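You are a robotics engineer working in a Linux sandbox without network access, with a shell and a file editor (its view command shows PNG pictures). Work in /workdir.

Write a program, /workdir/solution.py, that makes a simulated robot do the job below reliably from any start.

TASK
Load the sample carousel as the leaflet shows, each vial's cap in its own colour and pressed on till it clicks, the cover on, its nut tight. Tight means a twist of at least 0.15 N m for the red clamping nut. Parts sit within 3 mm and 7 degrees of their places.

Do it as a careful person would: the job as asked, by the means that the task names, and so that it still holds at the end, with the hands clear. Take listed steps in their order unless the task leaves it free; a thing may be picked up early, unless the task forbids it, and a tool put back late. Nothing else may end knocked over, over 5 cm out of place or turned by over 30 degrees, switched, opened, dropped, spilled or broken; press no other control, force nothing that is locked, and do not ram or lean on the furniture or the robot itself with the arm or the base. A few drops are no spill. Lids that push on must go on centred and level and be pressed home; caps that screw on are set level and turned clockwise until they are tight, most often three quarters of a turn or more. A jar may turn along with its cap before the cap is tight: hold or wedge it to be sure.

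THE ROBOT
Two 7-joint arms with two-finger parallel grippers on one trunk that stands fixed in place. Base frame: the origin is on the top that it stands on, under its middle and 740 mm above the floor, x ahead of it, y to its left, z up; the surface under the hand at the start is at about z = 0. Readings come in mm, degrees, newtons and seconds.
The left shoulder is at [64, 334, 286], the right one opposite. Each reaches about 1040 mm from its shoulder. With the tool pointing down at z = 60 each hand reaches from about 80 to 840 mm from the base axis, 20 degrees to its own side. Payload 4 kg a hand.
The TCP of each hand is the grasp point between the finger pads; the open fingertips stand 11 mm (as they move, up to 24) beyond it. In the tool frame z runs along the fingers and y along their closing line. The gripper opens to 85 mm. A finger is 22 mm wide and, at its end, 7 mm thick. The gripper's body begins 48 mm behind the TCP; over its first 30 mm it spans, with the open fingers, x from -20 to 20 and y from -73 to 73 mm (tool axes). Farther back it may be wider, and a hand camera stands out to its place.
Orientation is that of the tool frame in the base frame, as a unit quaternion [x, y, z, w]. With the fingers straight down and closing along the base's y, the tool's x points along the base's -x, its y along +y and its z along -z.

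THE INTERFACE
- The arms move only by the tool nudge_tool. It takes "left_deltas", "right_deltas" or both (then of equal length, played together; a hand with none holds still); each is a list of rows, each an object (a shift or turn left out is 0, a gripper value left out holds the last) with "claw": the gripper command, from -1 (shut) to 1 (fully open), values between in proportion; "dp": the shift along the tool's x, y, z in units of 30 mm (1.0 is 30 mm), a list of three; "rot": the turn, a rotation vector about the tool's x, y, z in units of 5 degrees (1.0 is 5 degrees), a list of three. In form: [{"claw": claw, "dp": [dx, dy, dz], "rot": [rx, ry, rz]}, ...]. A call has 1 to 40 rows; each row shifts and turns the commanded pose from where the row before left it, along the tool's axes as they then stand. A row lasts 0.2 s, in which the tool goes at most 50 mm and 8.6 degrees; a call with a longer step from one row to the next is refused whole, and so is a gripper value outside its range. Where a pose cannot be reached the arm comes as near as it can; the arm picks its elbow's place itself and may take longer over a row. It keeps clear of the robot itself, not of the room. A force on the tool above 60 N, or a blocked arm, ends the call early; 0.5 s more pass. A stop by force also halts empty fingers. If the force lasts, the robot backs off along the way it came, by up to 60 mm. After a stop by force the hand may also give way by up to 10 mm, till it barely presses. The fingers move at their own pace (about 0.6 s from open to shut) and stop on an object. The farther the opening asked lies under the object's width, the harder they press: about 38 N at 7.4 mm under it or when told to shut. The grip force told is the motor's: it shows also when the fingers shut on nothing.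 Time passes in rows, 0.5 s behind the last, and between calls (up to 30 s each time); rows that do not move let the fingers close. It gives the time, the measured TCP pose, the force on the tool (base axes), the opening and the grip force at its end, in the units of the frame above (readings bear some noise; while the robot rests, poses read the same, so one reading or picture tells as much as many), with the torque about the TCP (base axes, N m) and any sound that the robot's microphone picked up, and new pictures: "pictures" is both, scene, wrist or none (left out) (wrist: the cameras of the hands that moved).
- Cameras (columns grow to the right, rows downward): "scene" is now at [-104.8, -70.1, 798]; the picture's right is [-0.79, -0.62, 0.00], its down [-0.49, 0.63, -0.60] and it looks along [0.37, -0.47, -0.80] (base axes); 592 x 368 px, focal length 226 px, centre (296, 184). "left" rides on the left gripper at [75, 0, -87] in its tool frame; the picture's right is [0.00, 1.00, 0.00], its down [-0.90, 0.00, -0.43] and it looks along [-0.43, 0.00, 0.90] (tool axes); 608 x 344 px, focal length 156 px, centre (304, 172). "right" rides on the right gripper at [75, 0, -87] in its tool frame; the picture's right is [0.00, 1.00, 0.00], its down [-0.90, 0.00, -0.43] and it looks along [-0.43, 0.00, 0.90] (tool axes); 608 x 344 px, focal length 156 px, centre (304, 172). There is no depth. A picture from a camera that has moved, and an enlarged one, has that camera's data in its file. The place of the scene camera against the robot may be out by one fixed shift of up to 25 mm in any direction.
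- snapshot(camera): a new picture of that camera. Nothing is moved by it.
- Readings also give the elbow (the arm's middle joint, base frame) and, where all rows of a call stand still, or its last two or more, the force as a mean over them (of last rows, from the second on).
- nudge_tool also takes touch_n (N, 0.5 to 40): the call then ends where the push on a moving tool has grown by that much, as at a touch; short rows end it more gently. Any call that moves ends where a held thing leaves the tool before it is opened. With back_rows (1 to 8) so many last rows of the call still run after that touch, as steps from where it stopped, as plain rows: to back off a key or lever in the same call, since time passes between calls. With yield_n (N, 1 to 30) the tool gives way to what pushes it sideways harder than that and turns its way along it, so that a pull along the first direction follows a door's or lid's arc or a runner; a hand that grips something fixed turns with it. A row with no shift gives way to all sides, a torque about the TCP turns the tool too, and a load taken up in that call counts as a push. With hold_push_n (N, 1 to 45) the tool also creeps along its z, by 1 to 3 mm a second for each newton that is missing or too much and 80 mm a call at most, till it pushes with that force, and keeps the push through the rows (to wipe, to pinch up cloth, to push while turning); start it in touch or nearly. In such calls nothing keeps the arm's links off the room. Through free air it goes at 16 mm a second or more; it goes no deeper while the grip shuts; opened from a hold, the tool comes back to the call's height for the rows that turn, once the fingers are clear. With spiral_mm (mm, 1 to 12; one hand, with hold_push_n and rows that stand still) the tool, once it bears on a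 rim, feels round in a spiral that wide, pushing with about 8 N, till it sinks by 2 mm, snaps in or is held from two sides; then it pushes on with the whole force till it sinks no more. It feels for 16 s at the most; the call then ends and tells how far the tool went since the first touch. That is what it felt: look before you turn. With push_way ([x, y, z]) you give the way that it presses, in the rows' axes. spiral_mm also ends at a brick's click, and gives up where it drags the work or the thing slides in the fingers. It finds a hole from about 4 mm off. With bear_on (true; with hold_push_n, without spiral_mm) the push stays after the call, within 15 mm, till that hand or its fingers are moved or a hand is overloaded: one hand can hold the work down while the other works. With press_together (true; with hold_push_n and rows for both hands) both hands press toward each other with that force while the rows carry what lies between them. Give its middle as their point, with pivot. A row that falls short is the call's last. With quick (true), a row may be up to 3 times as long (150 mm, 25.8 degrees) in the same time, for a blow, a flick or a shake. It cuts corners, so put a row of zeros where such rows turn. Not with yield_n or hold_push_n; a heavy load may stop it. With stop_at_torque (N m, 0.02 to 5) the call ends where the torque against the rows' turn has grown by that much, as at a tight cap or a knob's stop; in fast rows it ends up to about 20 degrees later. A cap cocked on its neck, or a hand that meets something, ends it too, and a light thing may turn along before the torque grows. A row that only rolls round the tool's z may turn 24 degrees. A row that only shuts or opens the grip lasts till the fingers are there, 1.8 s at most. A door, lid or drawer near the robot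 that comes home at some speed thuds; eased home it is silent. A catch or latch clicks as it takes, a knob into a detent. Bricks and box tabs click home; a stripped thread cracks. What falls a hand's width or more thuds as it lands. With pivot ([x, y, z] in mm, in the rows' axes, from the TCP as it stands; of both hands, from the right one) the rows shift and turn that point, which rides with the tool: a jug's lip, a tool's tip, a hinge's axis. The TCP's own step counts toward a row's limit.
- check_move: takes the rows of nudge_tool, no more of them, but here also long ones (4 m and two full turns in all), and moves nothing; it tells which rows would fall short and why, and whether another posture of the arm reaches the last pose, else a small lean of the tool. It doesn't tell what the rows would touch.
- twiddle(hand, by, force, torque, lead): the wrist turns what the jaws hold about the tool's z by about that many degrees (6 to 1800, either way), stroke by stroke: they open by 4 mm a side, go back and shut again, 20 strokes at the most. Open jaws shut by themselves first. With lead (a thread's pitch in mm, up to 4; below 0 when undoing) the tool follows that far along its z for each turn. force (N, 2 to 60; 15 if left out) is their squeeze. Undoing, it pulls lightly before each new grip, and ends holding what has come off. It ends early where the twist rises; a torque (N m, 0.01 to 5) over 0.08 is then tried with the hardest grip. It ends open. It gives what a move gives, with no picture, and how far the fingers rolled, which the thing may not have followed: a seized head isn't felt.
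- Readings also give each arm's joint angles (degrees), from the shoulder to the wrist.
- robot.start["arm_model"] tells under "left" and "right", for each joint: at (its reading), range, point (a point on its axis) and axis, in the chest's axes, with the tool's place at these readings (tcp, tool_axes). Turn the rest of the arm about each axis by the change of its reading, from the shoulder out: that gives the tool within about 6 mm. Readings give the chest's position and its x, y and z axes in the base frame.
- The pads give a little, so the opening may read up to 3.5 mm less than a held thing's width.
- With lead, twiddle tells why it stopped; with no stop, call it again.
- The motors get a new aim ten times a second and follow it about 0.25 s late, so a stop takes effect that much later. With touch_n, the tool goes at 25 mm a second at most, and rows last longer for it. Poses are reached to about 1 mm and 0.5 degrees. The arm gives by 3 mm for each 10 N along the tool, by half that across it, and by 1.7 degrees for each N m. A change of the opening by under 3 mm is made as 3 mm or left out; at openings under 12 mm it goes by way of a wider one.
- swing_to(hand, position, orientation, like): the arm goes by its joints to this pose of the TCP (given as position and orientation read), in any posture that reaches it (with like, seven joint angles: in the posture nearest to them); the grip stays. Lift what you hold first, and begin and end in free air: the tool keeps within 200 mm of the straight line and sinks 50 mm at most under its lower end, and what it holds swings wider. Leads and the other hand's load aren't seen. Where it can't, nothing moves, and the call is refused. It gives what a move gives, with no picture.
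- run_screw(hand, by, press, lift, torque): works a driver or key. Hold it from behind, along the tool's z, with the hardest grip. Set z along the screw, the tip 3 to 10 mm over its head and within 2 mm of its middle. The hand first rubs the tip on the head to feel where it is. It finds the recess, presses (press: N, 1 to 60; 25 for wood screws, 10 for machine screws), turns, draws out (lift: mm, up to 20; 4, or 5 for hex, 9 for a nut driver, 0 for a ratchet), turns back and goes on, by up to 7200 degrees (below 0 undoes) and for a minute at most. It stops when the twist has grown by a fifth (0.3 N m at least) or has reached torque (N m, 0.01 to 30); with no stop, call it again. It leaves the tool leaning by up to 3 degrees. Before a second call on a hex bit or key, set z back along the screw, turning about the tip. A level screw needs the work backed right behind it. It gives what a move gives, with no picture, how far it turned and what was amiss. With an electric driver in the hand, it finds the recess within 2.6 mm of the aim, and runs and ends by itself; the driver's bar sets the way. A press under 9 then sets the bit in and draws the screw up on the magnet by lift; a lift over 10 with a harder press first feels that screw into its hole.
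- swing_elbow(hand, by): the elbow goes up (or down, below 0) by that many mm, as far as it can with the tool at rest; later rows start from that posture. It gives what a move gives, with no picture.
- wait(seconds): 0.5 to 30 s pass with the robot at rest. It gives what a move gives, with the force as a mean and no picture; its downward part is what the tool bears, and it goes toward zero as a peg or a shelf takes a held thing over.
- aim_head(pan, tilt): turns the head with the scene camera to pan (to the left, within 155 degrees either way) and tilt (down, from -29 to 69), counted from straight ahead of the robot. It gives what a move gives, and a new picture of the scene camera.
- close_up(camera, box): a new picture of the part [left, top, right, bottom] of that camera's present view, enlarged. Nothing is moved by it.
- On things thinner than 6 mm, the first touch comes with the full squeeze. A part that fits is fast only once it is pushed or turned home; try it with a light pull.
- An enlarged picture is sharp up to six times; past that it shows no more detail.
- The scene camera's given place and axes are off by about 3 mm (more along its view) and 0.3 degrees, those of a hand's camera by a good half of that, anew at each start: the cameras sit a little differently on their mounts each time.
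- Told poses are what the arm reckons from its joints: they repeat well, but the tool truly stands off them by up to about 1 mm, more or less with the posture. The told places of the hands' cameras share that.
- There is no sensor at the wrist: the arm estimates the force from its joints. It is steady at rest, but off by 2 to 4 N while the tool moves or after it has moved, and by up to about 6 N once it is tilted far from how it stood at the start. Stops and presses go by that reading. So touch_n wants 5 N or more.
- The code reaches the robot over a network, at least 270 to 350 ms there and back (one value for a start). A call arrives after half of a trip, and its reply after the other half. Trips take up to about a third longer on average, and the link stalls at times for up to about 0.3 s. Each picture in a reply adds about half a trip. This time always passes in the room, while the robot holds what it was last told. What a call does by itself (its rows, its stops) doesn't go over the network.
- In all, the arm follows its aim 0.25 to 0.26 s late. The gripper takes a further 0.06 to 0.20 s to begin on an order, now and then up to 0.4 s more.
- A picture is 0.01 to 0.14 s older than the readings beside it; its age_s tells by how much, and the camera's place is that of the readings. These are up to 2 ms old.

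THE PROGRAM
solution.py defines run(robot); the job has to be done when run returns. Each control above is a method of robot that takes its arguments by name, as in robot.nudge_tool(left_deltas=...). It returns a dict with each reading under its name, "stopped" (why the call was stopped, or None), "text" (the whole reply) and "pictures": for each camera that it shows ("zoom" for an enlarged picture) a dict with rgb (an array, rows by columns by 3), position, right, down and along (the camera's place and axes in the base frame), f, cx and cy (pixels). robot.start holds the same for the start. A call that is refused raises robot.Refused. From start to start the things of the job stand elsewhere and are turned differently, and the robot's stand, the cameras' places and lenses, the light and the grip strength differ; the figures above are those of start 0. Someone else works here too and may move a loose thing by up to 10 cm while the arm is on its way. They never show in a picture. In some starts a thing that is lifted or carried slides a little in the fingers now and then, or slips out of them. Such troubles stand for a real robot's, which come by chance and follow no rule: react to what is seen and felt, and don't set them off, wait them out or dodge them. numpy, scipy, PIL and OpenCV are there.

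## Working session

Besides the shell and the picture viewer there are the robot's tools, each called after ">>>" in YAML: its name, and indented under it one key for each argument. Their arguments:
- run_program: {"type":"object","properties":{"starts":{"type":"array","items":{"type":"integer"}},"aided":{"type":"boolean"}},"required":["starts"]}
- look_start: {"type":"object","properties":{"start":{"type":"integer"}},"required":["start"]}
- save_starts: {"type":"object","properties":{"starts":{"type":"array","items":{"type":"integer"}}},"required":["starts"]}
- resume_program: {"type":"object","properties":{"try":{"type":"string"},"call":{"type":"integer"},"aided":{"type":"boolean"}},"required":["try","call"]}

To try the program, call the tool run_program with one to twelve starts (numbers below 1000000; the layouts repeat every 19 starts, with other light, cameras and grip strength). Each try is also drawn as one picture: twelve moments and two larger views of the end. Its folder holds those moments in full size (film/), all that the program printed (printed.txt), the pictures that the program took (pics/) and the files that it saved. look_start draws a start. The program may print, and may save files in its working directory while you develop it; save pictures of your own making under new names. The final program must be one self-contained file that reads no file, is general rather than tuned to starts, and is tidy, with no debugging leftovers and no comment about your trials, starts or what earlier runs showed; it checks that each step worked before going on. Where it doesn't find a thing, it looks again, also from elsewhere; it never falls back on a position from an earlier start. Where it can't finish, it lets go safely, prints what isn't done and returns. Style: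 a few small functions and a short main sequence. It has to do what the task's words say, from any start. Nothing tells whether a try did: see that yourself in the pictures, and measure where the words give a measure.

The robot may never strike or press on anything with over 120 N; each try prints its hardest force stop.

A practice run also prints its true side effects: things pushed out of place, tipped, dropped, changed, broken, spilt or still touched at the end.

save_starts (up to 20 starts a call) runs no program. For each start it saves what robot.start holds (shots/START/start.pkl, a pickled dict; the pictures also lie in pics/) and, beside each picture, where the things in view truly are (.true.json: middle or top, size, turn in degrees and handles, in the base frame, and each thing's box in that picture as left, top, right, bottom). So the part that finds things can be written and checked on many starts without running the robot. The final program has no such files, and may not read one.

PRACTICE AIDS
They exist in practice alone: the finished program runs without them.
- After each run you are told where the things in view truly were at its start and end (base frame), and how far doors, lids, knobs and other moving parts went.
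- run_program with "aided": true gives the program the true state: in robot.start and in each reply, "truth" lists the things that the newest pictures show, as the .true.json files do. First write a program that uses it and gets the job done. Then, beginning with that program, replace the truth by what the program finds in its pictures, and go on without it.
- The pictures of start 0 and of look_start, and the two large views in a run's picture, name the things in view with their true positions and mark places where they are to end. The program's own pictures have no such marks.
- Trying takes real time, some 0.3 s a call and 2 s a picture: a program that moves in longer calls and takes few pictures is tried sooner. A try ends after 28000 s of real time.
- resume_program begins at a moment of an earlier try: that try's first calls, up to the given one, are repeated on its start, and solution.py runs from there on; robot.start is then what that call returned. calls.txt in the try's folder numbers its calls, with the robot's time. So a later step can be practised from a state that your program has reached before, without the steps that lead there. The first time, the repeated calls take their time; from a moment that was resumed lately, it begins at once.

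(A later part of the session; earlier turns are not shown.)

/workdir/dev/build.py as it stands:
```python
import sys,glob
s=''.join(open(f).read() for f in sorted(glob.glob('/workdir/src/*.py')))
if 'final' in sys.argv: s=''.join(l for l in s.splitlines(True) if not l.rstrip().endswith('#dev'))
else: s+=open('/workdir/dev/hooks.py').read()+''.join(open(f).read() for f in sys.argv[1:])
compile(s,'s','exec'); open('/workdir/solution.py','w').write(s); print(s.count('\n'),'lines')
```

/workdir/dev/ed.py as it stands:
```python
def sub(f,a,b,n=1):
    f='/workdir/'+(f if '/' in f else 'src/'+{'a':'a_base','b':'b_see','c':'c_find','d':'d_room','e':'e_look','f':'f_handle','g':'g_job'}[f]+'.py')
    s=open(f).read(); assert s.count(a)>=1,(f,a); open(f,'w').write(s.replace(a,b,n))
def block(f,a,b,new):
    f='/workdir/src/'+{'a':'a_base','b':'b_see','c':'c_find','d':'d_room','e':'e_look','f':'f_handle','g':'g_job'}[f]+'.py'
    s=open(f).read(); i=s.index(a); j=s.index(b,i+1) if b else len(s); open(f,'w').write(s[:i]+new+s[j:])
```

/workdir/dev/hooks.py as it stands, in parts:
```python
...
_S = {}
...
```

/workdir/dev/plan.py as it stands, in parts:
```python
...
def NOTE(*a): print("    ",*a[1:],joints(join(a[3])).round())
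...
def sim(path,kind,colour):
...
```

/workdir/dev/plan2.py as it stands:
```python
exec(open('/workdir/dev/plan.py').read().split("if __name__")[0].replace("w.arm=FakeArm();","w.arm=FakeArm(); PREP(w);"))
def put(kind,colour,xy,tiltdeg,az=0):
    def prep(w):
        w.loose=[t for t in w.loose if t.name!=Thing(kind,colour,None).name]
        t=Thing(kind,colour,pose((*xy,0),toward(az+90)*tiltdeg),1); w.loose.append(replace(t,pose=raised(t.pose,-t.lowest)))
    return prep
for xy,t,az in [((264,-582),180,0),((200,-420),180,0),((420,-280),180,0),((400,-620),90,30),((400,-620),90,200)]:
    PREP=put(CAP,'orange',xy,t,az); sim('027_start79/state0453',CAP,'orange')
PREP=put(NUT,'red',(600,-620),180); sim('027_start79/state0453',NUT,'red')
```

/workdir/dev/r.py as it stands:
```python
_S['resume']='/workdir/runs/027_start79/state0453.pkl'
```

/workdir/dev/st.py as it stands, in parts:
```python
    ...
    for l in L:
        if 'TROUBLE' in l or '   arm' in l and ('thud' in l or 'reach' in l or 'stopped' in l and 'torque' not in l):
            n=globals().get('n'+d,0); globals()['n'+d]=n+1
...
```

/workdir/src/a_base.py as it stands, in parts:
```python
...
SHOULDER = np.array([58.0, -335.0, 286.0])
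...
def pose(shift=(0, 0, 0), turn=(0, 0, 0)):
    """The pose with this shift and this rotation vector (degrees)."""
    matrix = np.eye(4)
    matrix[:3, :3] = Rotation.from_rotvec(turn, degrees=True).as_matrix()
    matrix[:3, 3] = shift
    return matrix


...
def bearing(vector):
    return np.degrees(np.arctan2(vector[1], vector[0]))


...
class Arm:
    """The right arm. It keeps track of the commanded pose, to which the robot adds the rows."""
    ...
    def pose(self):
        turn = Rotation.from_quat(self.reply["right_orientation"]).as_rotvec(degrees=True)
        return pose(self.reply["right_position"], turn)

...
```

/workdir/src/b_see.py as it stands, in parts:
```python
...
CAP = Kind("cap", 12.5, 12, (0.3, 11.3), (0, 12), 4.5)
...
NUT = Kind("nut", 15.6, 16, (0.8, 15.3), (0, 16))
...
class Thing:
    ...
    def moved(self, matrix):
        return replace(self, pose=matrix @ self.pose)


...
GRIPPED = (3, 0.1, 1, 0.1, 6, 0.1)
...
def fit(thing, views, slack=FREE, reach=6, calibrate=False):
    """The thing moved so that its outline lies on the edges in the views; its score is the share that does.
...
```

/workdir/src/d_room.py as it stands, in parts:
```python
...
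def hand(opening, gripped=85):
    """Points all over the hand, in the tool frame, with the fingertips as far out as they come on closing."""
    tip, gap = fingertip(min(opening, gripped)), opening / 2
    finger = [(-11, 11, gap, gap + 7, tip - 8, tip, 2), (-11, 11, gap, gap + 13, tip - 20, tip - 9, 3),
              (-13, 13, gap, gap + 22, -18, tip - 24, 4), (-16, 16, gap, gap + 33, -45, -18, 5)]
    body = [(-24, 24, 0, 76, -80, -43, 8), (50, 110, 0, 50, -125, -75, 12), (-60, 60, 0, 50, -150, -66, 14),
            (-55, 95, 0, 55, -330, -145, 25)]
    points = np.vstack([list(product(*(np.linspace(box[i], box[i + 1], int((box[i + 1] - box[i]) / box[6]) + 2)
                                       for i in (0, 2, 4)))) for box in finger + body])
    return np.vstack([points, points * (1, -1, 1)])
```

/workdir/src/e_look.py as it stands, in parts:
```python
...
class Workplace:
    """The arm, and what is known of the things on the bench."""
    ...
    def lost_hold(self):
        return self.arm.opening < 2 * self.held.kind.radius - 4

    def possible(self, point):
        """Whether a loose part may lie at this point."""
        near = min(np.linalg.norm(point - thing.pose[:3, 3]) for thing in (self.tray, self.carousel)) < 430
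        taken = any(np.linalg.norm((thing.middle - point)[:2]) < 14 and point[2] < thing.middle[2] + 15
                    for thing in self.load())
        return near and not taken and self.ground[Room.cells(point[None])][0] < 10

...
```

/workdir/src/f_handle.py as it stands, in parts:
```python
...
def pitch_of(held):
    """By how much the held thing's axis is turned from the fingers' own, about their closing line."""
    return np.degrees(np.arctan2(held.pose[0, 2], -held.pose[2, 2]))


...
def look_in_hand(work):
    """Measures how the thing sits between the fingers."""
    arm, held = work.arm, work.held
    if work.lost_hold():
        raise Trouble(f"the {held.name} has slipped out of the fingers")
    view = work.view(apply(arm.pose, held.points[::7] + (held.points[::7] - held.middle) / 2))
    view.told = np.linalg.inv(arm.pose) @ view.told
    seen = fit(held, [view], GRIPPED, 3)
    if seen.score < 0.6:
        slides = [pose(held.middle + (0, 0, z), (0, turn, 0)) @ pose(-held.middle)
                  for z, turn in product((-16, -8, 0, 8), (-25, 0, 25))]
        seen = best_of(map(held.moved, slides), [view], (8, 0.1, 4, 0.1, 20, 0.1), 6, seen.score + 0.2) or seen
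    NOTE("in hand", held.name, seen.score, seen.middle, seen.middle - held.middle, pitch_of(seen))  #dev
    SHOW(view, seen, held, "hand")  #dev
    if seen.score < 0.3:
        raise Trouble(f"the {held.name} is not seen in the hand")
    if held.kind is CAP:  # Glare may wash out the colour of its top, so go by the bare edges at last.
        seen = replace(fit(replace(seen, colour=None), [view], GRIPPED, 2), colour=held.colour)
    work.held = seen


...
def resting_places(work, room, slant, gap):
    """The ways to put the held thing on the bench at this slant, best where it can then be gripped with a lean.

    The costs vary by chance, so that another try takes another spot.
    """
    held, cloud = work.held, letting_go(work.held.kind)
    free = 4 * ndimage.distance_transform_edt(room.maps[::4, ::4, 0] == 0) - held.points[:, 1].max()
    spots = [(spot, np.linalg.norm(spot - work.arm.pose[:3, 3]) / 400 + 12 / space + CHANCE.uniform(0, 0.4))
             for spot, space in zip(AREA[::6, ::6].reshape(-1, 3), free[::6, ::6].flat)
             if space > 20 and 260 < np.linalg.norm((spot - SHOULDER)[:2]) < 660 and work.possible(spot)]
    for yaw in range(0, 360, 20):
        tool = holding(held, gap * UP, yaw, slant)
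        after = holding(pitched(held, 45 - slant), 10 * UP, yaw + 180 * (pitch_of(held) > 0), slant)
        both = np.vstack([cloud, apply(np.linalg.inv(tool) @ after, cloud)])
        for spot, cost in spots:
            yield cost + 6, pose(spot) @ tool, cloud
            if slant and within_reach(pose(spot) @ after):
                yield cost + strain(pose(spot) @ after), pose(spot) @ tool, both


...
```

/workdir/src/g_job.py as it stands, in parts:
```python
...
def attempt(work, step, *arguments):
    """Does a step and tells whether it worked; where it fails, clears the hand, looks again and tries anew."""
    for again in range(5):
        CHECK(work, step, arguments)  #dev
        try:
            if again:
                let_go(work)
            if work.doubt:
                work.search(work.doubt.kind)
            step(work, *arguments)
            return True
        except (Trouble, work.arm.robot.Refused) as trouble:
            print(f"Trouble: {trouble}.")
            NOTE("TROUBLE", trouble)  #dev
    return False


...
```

View /workdir/pics/m.png

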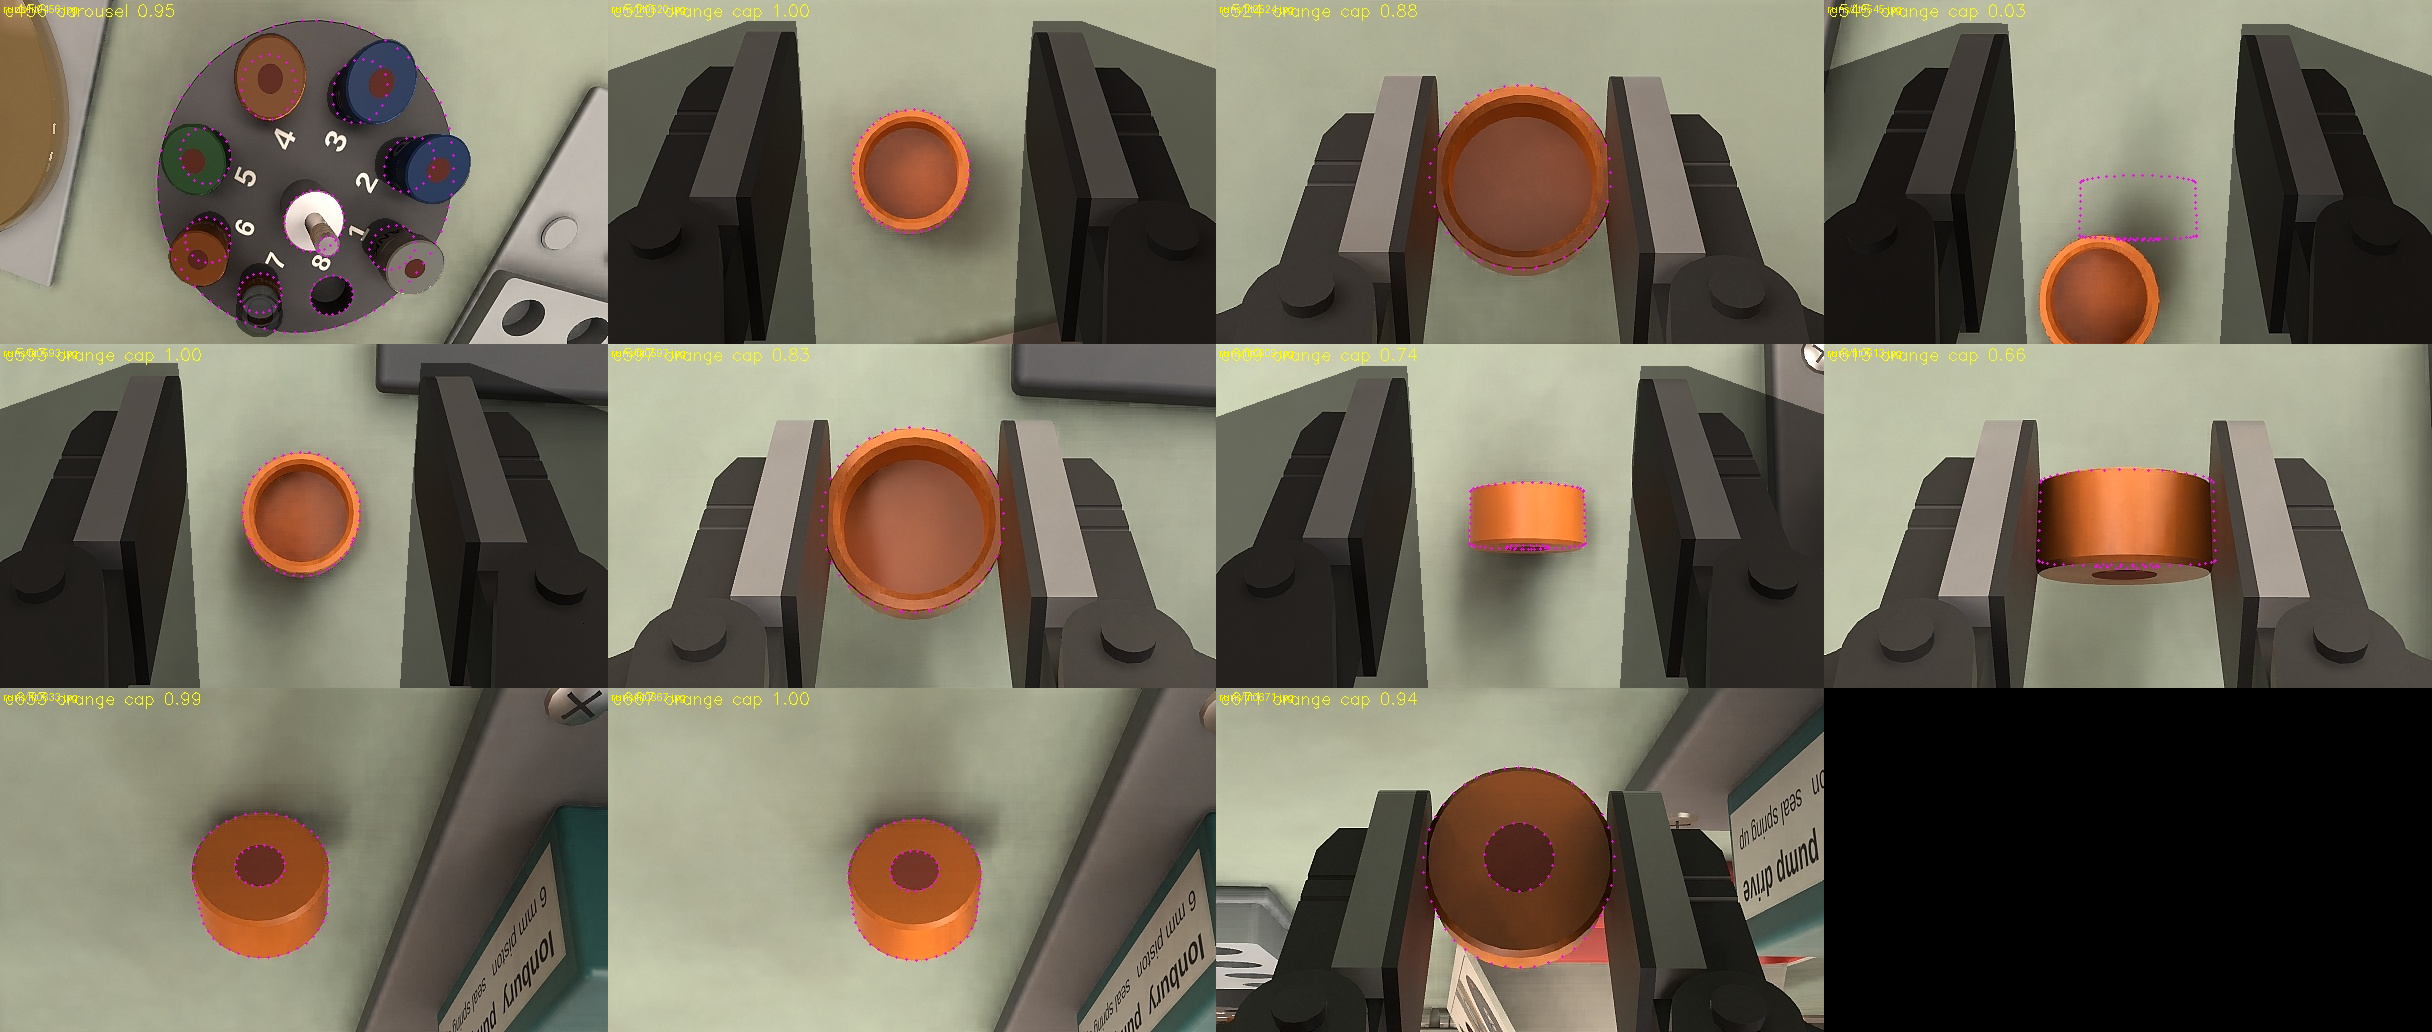

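```bash
cd /workdir && python - <<'E'
exec(open('dev/ed.py').read())
sub('f','''    if held.kind is CAP:  # Glare may wash out the colour of its top, so go by the bare edges at last.
        seen = replace(fit(replace(seen, colour=None), [view], GRIPPED, 2), colour=held.colour)
    work.held = seen
''','''    if held.kind is CAP:  # Glare may wash out the colour of its top, so the last fit goes by edges alone.
        seen = replace(fit(replace(seen, colour=None), [view], GRIPPED, 2), colour=held.colour)
    if abs(pitch_of(held)) < 100:  # Seen from its open end, a part's outline says little about its pitch.
        work.held = seen
''')
sub('f','''             if space > 20 and 260 < np.linalg.norm((spot - SHOULDER)[:2]) < 660 and work.possible(spot)]''',
'''             if space > 20 and 260 < np.linalg.norm((spot - SHOULDER)[:2]) < 660 and bearing(spot - SHOULDER) < 10
             and work.possible(spot)]''')
sub('d','(50, 110, 0, 50, -125, -75, 12)','(55, 107, 0, 50, -123, -78, 12)')
sub('g','for again in range(5):','for again in range(8):')
sub('dev/plan2.py',"PREP=put(NUT","PREP=put(CAP,'orange',(264,-582.6),180,40); sim('028_start79/state0457',CAP,'orange')\nPREP=put(NUT")
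E
OMP_NUM_THREADS=1 python dev/plan2.py | sed 's/np.float64//g' | cut -c1-150
```

```text
027_start79/state0453
     12.70780618829144 5 [ 330.86  -49.59 -257.89   21.     36.37    0.    150.  ] 0 [57. 88. -8. 76.]
  pick [ 264. -582.    6.] 180 pitch 138 [ 7.5  0.  23. ] 1.4
     0.8432770488676005 5 [ 328.81  -53.18 -258.93   30.85  -36.77   -0.    220.  ] 0 [ 53. 113.  45.  57.]
  down 90 {0: (300.65078629094893), 90: (4.7518751808700515), 180: 0} [ 272.   -584.     17.25] 0.5
     7.603508426367481 4 [ 328.76  -46.99 -258.64  -27.     32.17    0.    220.  ] 0 [ 49. 116. -45.  52.]
  pick [ 272.  -584.    12.5] 90 pitch 48 [-0.  0. 20.] 0.3
     6.553745324006178 5 [ 362.2   -51.27 -258.93   30.85  -36.77   -0.    220.  ] 0 [ 54. 109.  46.  59.]
  down 0 {0: (7.685680808866177), 90: (0.7045883845957164), 180: (301.29447064595286)} [ 296.   -608.     13.69] 0.3
     0.8146362536509183 5 [ 362.18  -48.92 -258.5     0.     -0.     -0.    135.  ] 0 [ 35. 122.   0.  22.]
  pick [ 296. -608.    6.] 0 pitch 0 [ 0.   0.  21.5] 0.8
027_start79/state0453
     12.70780618829144 3 [ 175.31  -30.85 -257.89   21.     36.37    0.    150.  ] 0 [ 48. 119.  -0.  55.]
  pick [ 200. -420.    6.] 180 pitch 138 [ 7.5  0.  23. ] 1.4
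     1.3153029914853218 5 [ 328.81  -53.18 -258.93   30.85  -36.77   -0.    220.  ] 0 [ 53. 113.  45.  57.]
  down 90 {0: (300.65078629094893), 90: (4.7518751808700515), 180: 0} [ 272.   -584.     17.25] 0.4
     7.603508426367481 4 [ 328.76  -46.99 -258.64  -27.     32.17    0.    220.  ] 0 [ 49. 116. -45.  52.]
  pick [ 272.  -584.    12.5] 90 pitch 48 [-0.  0. 20.] 0.2
     6.337596648923098 5 [ 343.81  -48.77 -258.93   30.85  -36.77   -0.    220.  ] 0 [ 53. 113.  48.  56.]
  down 0 {0: (7.685680808866177), 90: (0.7045883845957164), 180: (301.29447064595286)} [ 296.   -584.     13.69] 0.2
     0.8146362536509183 5 [ 344.45  -46.29 -258.5     0.     -0.     -0.    135.  ] 0 [ 34. 126.   0.  20.]
  pick [ 296. -584.    6.] 0 pitch 0 [ 0.   0.  21.5] 0.7
027_start79/state0453
     12.97447285495811 3 [ 364.54    6.76 -259.04   48.      0.      0.    270.  ] 0 [ 53. 114.  54.  55.]
  pick [ 420. -280.    6.] 180 pitch -132 [-7.5  0.  23. ] 2.4
     1.6730773026639991 5 [ 328.75  -52.98 -257.93   27.    -32.17   -0.     40.  ] 0 [ 49. 116.  45.  52.]
  down 90 {0: (308.8754486561099), 90: (3.4936334558549937), 180: (0.10470279870917665)} [ 272.   -584.     15.99] 0.5
     7.603508426367481 4 [ 328.76  -46.99 -258.64  -27.     32.17    0.    220.  ] 0 [ 49. 116. -45.  52.]
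  pick [ 272.  -584.    12.5] 90 pitch 48 [-0.  0. 20.] 0.3
     6.552123212710203 5 [ 328.49  -51.92 -258.93   30.85  -36.77   -0.    220.  ] 0 [ 53. 114.  46.  57.]
  down 0 {0: (7.685680808866177), 90: (0.7045883845957164), 180: (301.29447064595286)} [ 272.   -584.     13.69] 0.3
     0.8146362536509183 5 [ 328.32  -49.32 -258.5     0.     -0.     -0.    135.  ] 0 [ 33. 129.   0.  18.]
  pick [ 272. -584.    6.] 0 pitch 0 [ 0.   0.  21.5] 0.7
027_start79/state0453
     10.732397315256371 5 [ 447.29  -39.08 -255.     -0.     -0.      0.    210.  ] 0 [ 41. 106.   0.  33.]
  pick [ 405.2 -617.    12.5] 90 pitch 90 [ 0.   0.  18.5] 0.6
     0.874543877370946 5 [ 446.95  -41.64 -255.      0.     -0.     -0.     60.  ] 0 [ 41. 106.   0.  33.]
  down 90 {0: (56.50000000000006), 90: 0, 180: (103.49999999999996)} [ 392.  -632.    12.5] 0.3
     7.6035084263674815 5 [ 449.84  -43.31 -258.64   36.37  -21.     -0.     60.  ] 0 [57. 87. 36. 68.]
  pick [ 392.  -632.    12.5] 90 pitch 48 [-0.  0. 20.] 0.2
     6.523882163263433 5 [ 518.05  -43.69 -258.93   41.57  -24.     -0.    240.  ] 0 [67. 66. 38. 81.]
  down 0 {0: (7.685680808866149), 90: (0.704588384595727), 180: (301.29447064595286)} [ 440.   -680.     13.69] 0.3
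     0.8146362536509183 5 [ 514.73  -42.09 -258.5     0.     -0.     -0.    105.  ] 0 [47. 92.  0. 41.]
  pick [ 440. -680.    6.] 0 pitch 0 [-0.   0.  21.5] 1.0
027_start79/state0453
     7.6035084263674815 5 [ 435.76  -42.01 -258.64   14.36  -39.47   -0.     20.  ] 0 [ 49. 119.  76.  44.]
  pick [ 394.36 -622.05   12.5 ] 90 pitch 48 [ 0.  0. 20.] 0.7
     6.381497617366773 5 [ 416.26  -43.37 -258.93   41.57  -24.     -0.    240.  ] 0 [59. 90. 38. 70.]
  down 0 {0: (7.685680808866234), 90: (0.7045883845956489), 180: (301.2944706459528)} [ 368.   -608.     13.69] 0.6
     0.8146362536509183 5 [ 413.07  -41.37 -258.5     0.     -0.     -0.    135.  ] 0 [ 39. 113.   0.  29.]
  pick [ 368. -608.    6.] 0 pitch 0 [ 0.   0.  21.5] 1.3
028_start79/state0457
     12.707806188291443 5 [ 331.57  -49.79 -257.89   24.09   34.4     0.    145.  ] 0 [57. 87. -6. 77.]
  pick [ 264.  -582.6    6. ] 180 pitch 138 [ 7.5  0.  23. ] 1.8
     0.9869140202989563 5 [ 328.81  -53.18 -258.93   30.85  -36.77   -0.    220.  ] 0 [ 53. 113.  45.  57.]
  down 90 {0: (300.6507862909489), 90: (4.751875180870172), 180: 0} [ 272.   -584.     17.25] 0.7
     7.603508426367481 4 [ 328.76  -46.99 -258.64  -27.     32.17    0.    220.  ] 0 [ 49. 116. -45.  52.]
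  pick [ 272.  -584.    12.5] 90 pitch 48 [-0.  0. 20.] 0.4
     6.549805794339955 5 [ 328.49  -51.92 -258.93   30.85  -36.77   -0.    220.  ] 0 [ 53. 114.  46.  57.]
  down 0 {0: (7.685680808866177), 90: (0.7045883845957164), 180: (301.29447064595286)} [ 272.   -584.     13.69] 0.6
     0.8146362536509183 5 [ 328.32  -49.32 -258.5     0.     -0.     -0.    135.  ] 0 [ 33. 129.   0.  18.]
  pick [ 272. -584.    6.] 0 pitch 0 [ 0.   0.  21.5] 1.2
027_start79/state0453
     15.601172166523323 5 [ 612.36  -27.74 -254.29   -0.     -0.      0.    105.  ] 0 [57. 67.  0. 56.]
  pick [ 600. -620.    8.] 180 pitch -180 [-0.    0.   23.71] 9.2
     1.0894062864575011 5 [ 548.06  -45.81 -254.29    0.     -0.     -0.    220.  ] 0 [50. 84.  0. 47.]
  down 180 {0: (348.2064), 90: (93.89999999999998), 180: 0} [ 440. -728.    8.] 0.7
     11.97850842636748 5 [ 551.72  -46.59 -257.59   39.47  -14.36   -0.     70.  ] 0 [72. 48. 29. 91.]
  pick [ 440. -728.    8.] 180 pitch 138 [ 7.5   0.   20.71] 1.5
     0.7497815790955268 5 [ 617.8   -43.84 -259.46  -30.85   36.77    0.     40.  ] 0 [ 76.  43. -42.  88.]
  down 90 {0: (296.94630931923405), 90: (2.6555710904084044), 180: 0} [ 488.   -776.     18.26] 0.6
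     7.518169934640522 5 [ 615.11  -46.92 -256.13   27.    -32.17   -0.     40.  ] 0 [67. 60. 42. 73.]
  pick [ 488.  -776.    15.6] 90 pitch 48 [ 0.    0.   19.21] 0.3
     6.48511955815705 5 [ 651.11  -44.43 -259.46  -30.85   36.77    0.     40.  ] 0 [ 82.  28. -43.  93.]
  down 0 {0: (5.685680808866227), 90: 0, 180: (298.7634485967464)} [ 512.   -800.     13.69] 0.2
     0.0 5 [ 649.88  -45.69 -260.29    0.     -0.     -0.    135.  ] 0 [62. 55.  0. 62.]
  pick [ 512. -800.    8.] 0 pitch 0 [ 0.    0.   17.71] 0.6
```

```bash
cd /workdir && python dev/build.py dev/r.py
```

```text
1444 lines
```

>>> resume_program:
  try: "027_start79"
  call: 453

```text
start 79: the program ran to its end; ended at 1187 s after 208 calls; force stops 0; side effects: none; picture: runs/029_start79/film.png
truly, at the start (base frame, mm): sample carousel middle [483.0, -564.0, 50.0], turned -145.0 degrees; white vial middle [342.0, -384.0, 30.0], turned -45.0 degrees; blue vial middle [224.0, -352.0, 24.0], turned -158.0 degrees; blue vial middle [373.0, -415.0, 30.0], turned -45.0 degrees; orange vial middle [261.0, -249.0, 24.0], turned 76.0 degrees; green vial middle [436.0, -414.0, 30.0], turned -45.0 degrees; orange vial middle [374.0, -351.0, 30.0], turned -45.0 degrees; orange vial middle [356.0, -502.0, 30.0], turned -178.0 degrees; carousel cover middle [622.0, -712.0, 23.0], turned 125.0 degrees; white snap cap middle [339.0, -449.0, 12.0], turned 135.0 degrees; blue snap cap middle [203.0, -401.0, 6.0], turned 99.0 degrees; blue snap cap middle [308.0, -418.0, 12.0], turned 135.0 degrees; orange snap cap middle [295.0, -517.0, 6.0], turned -82.0 degrees; green snap cap middle [276.0, -449.0, 12.0], turned 135.0 degrees; orange snap cap middle [276.0, -387.0, 12.0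], turned 135.0 degrees; orange snap cap middle [261.0, -319.0, 6.0], turned 63.0 degrees
truly, at the end (base frame, mm): sample carousel middle [483.0, -564.0, 50.0], turned -145.0 degrees; white vial middle [457.0, -527.0, 31.0], turned -101.0 degrees; blue vial middle [435.0, -561.0, 31.0], turned 70.0 degrees; blue vial middle [444.0, -599.0, 31.0], turned 32.0 degrees; green vial middle [516.0, -612.0, 31.0], turned -42.0 degrees; orange vial middle [529.0, -540.0, 31.0], turned -161.0 degrees; orange vial middle [537.0, -579.0, 31.0], turned 56.0 degrees; carousel cover middle [486.0, -569.0, 69.0], turned 120.0 degrees; white snap cap middle [457.0, -527.0, 51.0], turned 56.0 degrees; blue snap cap middle [444.0, -599.0, 51.0], turned 179.0 degrees; blue snap cap middle [435.0, -561.0, 51.0], turned -102.0 degrees; orange snap cap middle [529.0, -540.0, 51.0], turned -72.0 degrees; green snap cap middle [516.0, -612.0, 51.0], turned -84.0 degrees; orange snap cap middle [537.0, -579.0, 51.0], turned -51.0 degrees; orange snap cap middle [477.0, -620.0, 51.0], turned 27.0 degrees; red clamping nut middle [486.0, -569.0, 96.0], turned 135.0 degrees
```

```bash
cd /workdir && cut -c1-200 runs/029_start79/log.txt | grep -v -e track -e stroke -e "place nut" | head -70
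```

```text
763s c453 ===== cap_vial 6
763s c453 choose 0.38 3 (512.4 -23.5 -212.7 1.7 -1.0 -0.0 60.0) 0
770s c458 in hand orange cap 0.91 (-0.6 -0.1 21.9) (-0.6 -0.0 -0.4) -1.44
770s c459 in place orange vial 0.73 (-0.2 0.1 -0.0) 0.00
773s c461   above (-0.3 -0.7)
775s c462 lower cap True (0.0 -0.6 1.7) 46.61 
775s c463 in hand orange cap 0.88 (-0.4 -0.1 22.0) (0.1 -0.0 0.3) -1.58
778s c464 press None snap 43.43 [-2.40 1.30 21.50]
782s c468 in place orange cap 0.97 (-0.5 0.5 0.4) 1.33
782s c468 ===== fit_cover
794s c475 inspect cover (621.8 -711.2 6.0) 0.00 0.93
794s c475 choose 0.00 5 (677.8 -33.7 -237.0 0.0 -0.0 -0.0 150.0) 0
800s c479 hover cover (621.8 -711.2 23.0) 0.00 0.93 (1.2 -0.2 0.0)
805s c481 gripped 33.60 36.20 (-0.2 -0.2 -0.2)
807s c483 in hand cover 0.94 (-1.2 0.0 27.0) (-1.2 0.0 1.2) -0.16
807s c483 choose 0.76 5 (488.4 -28.6 -189.9 0.1 0.1 0.0 150.0) 0
814s c489 in hand cover 0.89 (-1.3 0.0 27.2) (-0.1 0.0 0.2) -0.31
818s c492   above (-0.3 0.4)
822s c493 lower cover True (0.0 0.3 -1.0) 50.91 snap
824s c497 in place cover 0.93 (-0.3 -0.4 0.2) 0.22
824s c497 ===== fit_nut
865s c518 search nut (486.0 -569.0) 0.51 (342.6 -413.9) 0.86
878s c524 inspect nut (730.8 -784.1 6.0) 0.00 0.99
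878s c524 choose 1.46 5 (802.5 -33.8 -252.3 -9.0 -15.6 0.0 150.0) 0
884s c528 hover nut (730.8 -784.1 14.0) 0.00 0.62 (-1.0 1.5 0.0)
889s c530 gripped 31.50 37.00 (0.6 0.2 0.5)
891s c532 in hand nut 0.84 (1.8 -0.0 20.1) (2.3 -0.0 -1.0) 16.88
891s c532 choose 0.39 5 (480.3 -28.6 -162.3 -8.4 -14.6 0.0 150.0) 0
899s c538 in hand nut 0.85 (1.4 -0.0 19.4) (-0.4 -0.0 -0.6) 15.17
902s c541   above (-0.4 -0.5)
904s c542 lower nut True (0.0 0.1 -1.4) 95.53 snap
931s c557    feel [0.06 0.04] 0.02 -0.93
963s c568    feel [-0.06 -0.06] 0.00 -0.43
988s c579    feel [-0.03 -0.08] 0.05 -1.33
1015s c590    feel [-0.08 -0.08] 0.00 -0.43
1046s c601    feel [-0.09 -0.10] 0.01 -1.03
1072s c612    feel [0.08 0.06] 0.02 -1.53
1102s c623    feel [0.08 0.07] 0.01 -0.43
1132s c634    feel [-0.05 -0.07] 0.02 0.07
1160s c645    feel [0.16 0.01] 0.15 -1.03
1175s c654    arm (-35.7 36.7 -9.6 93.7 7.4 50.2 100.5) elbow 624.10  None stopped in row 5 (right hand): the torque grew by the amount asked; the commanded pose is now the measured one
1181s c656    feel [0.45 0.04] 0.41 -1.23
1187s c661 END
```

```bash
cd /workdir && echo "_S['resume']='/workdir/runs/027_start79/state0571.pkl'; _S['only']=1" > dev/r.py; python dev/build.py dev/r.py
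```

```text
1444 lines
```

>>> resume_program:
  try: "027_start79"
  call: 571

```text
start 79: the program ran to its end; ended at 1147 s after 77 calls; force stops 0; side effects: none; picture: runs/030_start79/film.png
truly, at the start (base frame, mm): sample carousel middle [483.0, -564.0, 50.0], turned -145.0 degrees; white vial middle [342.0, -384.0, 30.0], turned -45.0 degrees; blue vial middle [224.0, -352.0, 24.0], turned -158.0 degrees; blue vial middle [373.0, -415.0, 30.0], turned -45.0 degrees; orange vial middle [261.0, -249.0, 24.0], turned 76.0 degrees; green vial middle [436.0, -414.0, 30.0], turned -45.0 degrees; orange vial middle [374.0, -351.0, 30.0], turned -45.0 degrees; orange vial middle [356.0, -502.0, 30.0], turned -178.0 degrees; carousel cover middle [622.0, -712.0, 23.0], turned 125.0 degrees; white snap cap middle [339.0, -449.0, 12.0], turned 135.0 degrees; blue snap cap middle [203.0, -401.0, 6.0], turned 99.0 degrees; blue snap cap middle [308.0, -418.0, 12.0], turned 135.0 degrees; orange snap cap middle [295.0, -517.0, 6.0], turned -82.0 degrees; green snap cap middle [276.0, -449.0, 12.0], turned 135.0 degrees; orange snap cap middle [276.0, -387.0, 12.0], turned 135.0 degrees; orange snap cap middle [261.0, -319.0, 6.0], turned 63.0 degrees
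truly, at the end (base frame, mm): sample carousel middle [482.0, -564.0, 50.0], turned -145.0 degrees; white vial middle [456.0, -526.0, 31.0], turned -101.0 degrees; blue vial middle [435.0, -561.0, 31.0], turned 70.0 degrees; blue vial middle [443.0, -599.0, 31.0], turned 32.0 degrees; green vial middle [516.0, -612.0, 31.0], turned -42.0 degrees; orange vial middle [528.0, -539.0, 31.0], turned -160.0 degrees; orange vial middle [537.0, -578.0, 31.0], turned 56.0 degrees; carousel cover middle [622.0, -712.0, 23.0], turned 125.0 degrees; white snap cap middle [456.0, -526.0, 51.0], turned 57.0 degrees; blue snap cap middle [443.0, -599.0, 51.0], turned 179.0 degrees; blue snap cap middle [435.0, -561.0, 51.0], turned -101.0 degrees; orange snap cap middle [528.0, -539.0, 51.0], turned 82.0 degrees; green snap cap middle [516.0, -612.0, 51.0], turned -84.0 degrees; orange snap cap middle [537.0, -578.0, 51.0], turned -51.0 degrees; orange snap cap middle [477.0, -620.0, 51.0], turned 28.0 degrees; red clamping nut middle [730.0, -784.0, 16.0], turned 168.0 degrees
Trouble: the orange cap is not where it was.
```

```bash
cd /workdir && cut -c1-200 runs/030_start79/log.txt | grep -v -e track -e stroke -e "place nut" | head -70
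```

```text
995s c571 ===== cap_vial 6
995s c571 choose 12.71 5 (586.4 -46.8 -257.9 37.7 -18.6 -0.0 63.8) 0
1004s c576 hover orange cap (464.0 -753.4 6.0) 180.00 0.00 (-0.0 -0.0 -0.0)
1004s c576 TROUBLE the orange cap is not where it was
1004s c576 ===== cap_vial 6
1046s c599 search cap (485.7 -568.5) 0.68 (342.5 -414.0) 0.85
1059s c605 examine (464.0 -753.4 0.0) []
1075s c611 examine (342.6 -346.1 -0.0) []
1092s c617 examine (410.4 -414.1 0.0) []
1106s c623 examine (342.4 -481.9 0.0) [[orange cap (294.6 -522.2 6.0) 0.00 0.99]]
1106s c623 choose 1.19 5 (300.9 -39.8 -258.5 0.0 -0.0 -0.0 225.0) 0
1113s c627 hover orange cap (294.6 -522.2 6.0) 0.00 1.00 (0.1 0.5 0.0)
1118s c629 gripped 24.80 37.00 (0.3 0.2 -0.3)
1120s c631 in hand orange cap 0.97 (7.6 -0.0 21.4) (0.5 -0.0 0.3) -0.69
1120s c631 choose 0.18 3 (515.3 -22.7 -213.4 0.5 -0.5 -0.0 42.0) 0
1132s c637 in hand orange cap 0.94 (7.4 -0.1 21.0) (-0.2 -0.0 -0.5) -1.37
1132s c638 in place orange vial 0.80 (-0.0 0.2 -0.0) 0.00
1135s c640   above (-0.2 0.4)
1137s c641 lower cap True (0.8 -0.6 1.8) 46.65 
1137s c642 in hand orange cap 0.95 (8.0 -0.1 20.8) (0.6 -0.0 -0.1) -1.56
1140s c643 press None snap 44.65 [-1.20 -0.20 20.10]
1144s c647 in place orange cap 0.91 (-0.2 0.5 0.5) 1.57
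1146s c648 END
```

```bash
cd /workdir && cat > dev/chaos.py <<'E'
# recovery test: lets go of the held thing at random moments of its travel
_rng = np.random.default_rng()
_play, _travel = Arm.play, Workplace.travel
_P = dict(vial=.2, cap=.35, cover=.5, nut=.6)
def _t(self, goal):
    _S['drop'] = bool(self.held) and not self.lost_hold() and _S.get('dropped') != len(_S['steps']) and _rng.random() < _P[self.held.kind.name]
    try: return _travel(self, goal)
    finally: _S['drop'] = False
def _p(self, rows, **o):
    if _S.get('drop') and (len(rows) > 5 or _rng.random() < .3):
        _S['drop'] = False; _S['dropped'] = len(_S['steps']); k = int(_rng.integers(1, len(rows) + 1)); w = self.opening
        rows = [dict(r) for r in rows[:k]] + [{"claw": (w + 6) / 42.5 - 1}, {}, {}, {"claw": -1}]
        _play(self, rows, **o); h = _S['work'].held.moved(self.pose)
        NOTE('CHAOS', h.name, h.middle, 'from carousel', np.linalg.norm((h.middle - _S['work'].carousel.pose[:3, 3])[:2]))
        self.reply['stopped'] = 'the held thing left the tool'
        return
    _play(self, rows, **o)
Arm.play, Workplace.travel = _p, _t
E
python dev/build.py dev/chaos.py; sed -i "s/if 'TROUBLE' in l or/if 'TROUBLE' in l or 'CHAOS' in l or/; s/if n<8/if n<int((sys.argv+[8])[2])/" dev/st.py
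```

```text
1461 lines
```

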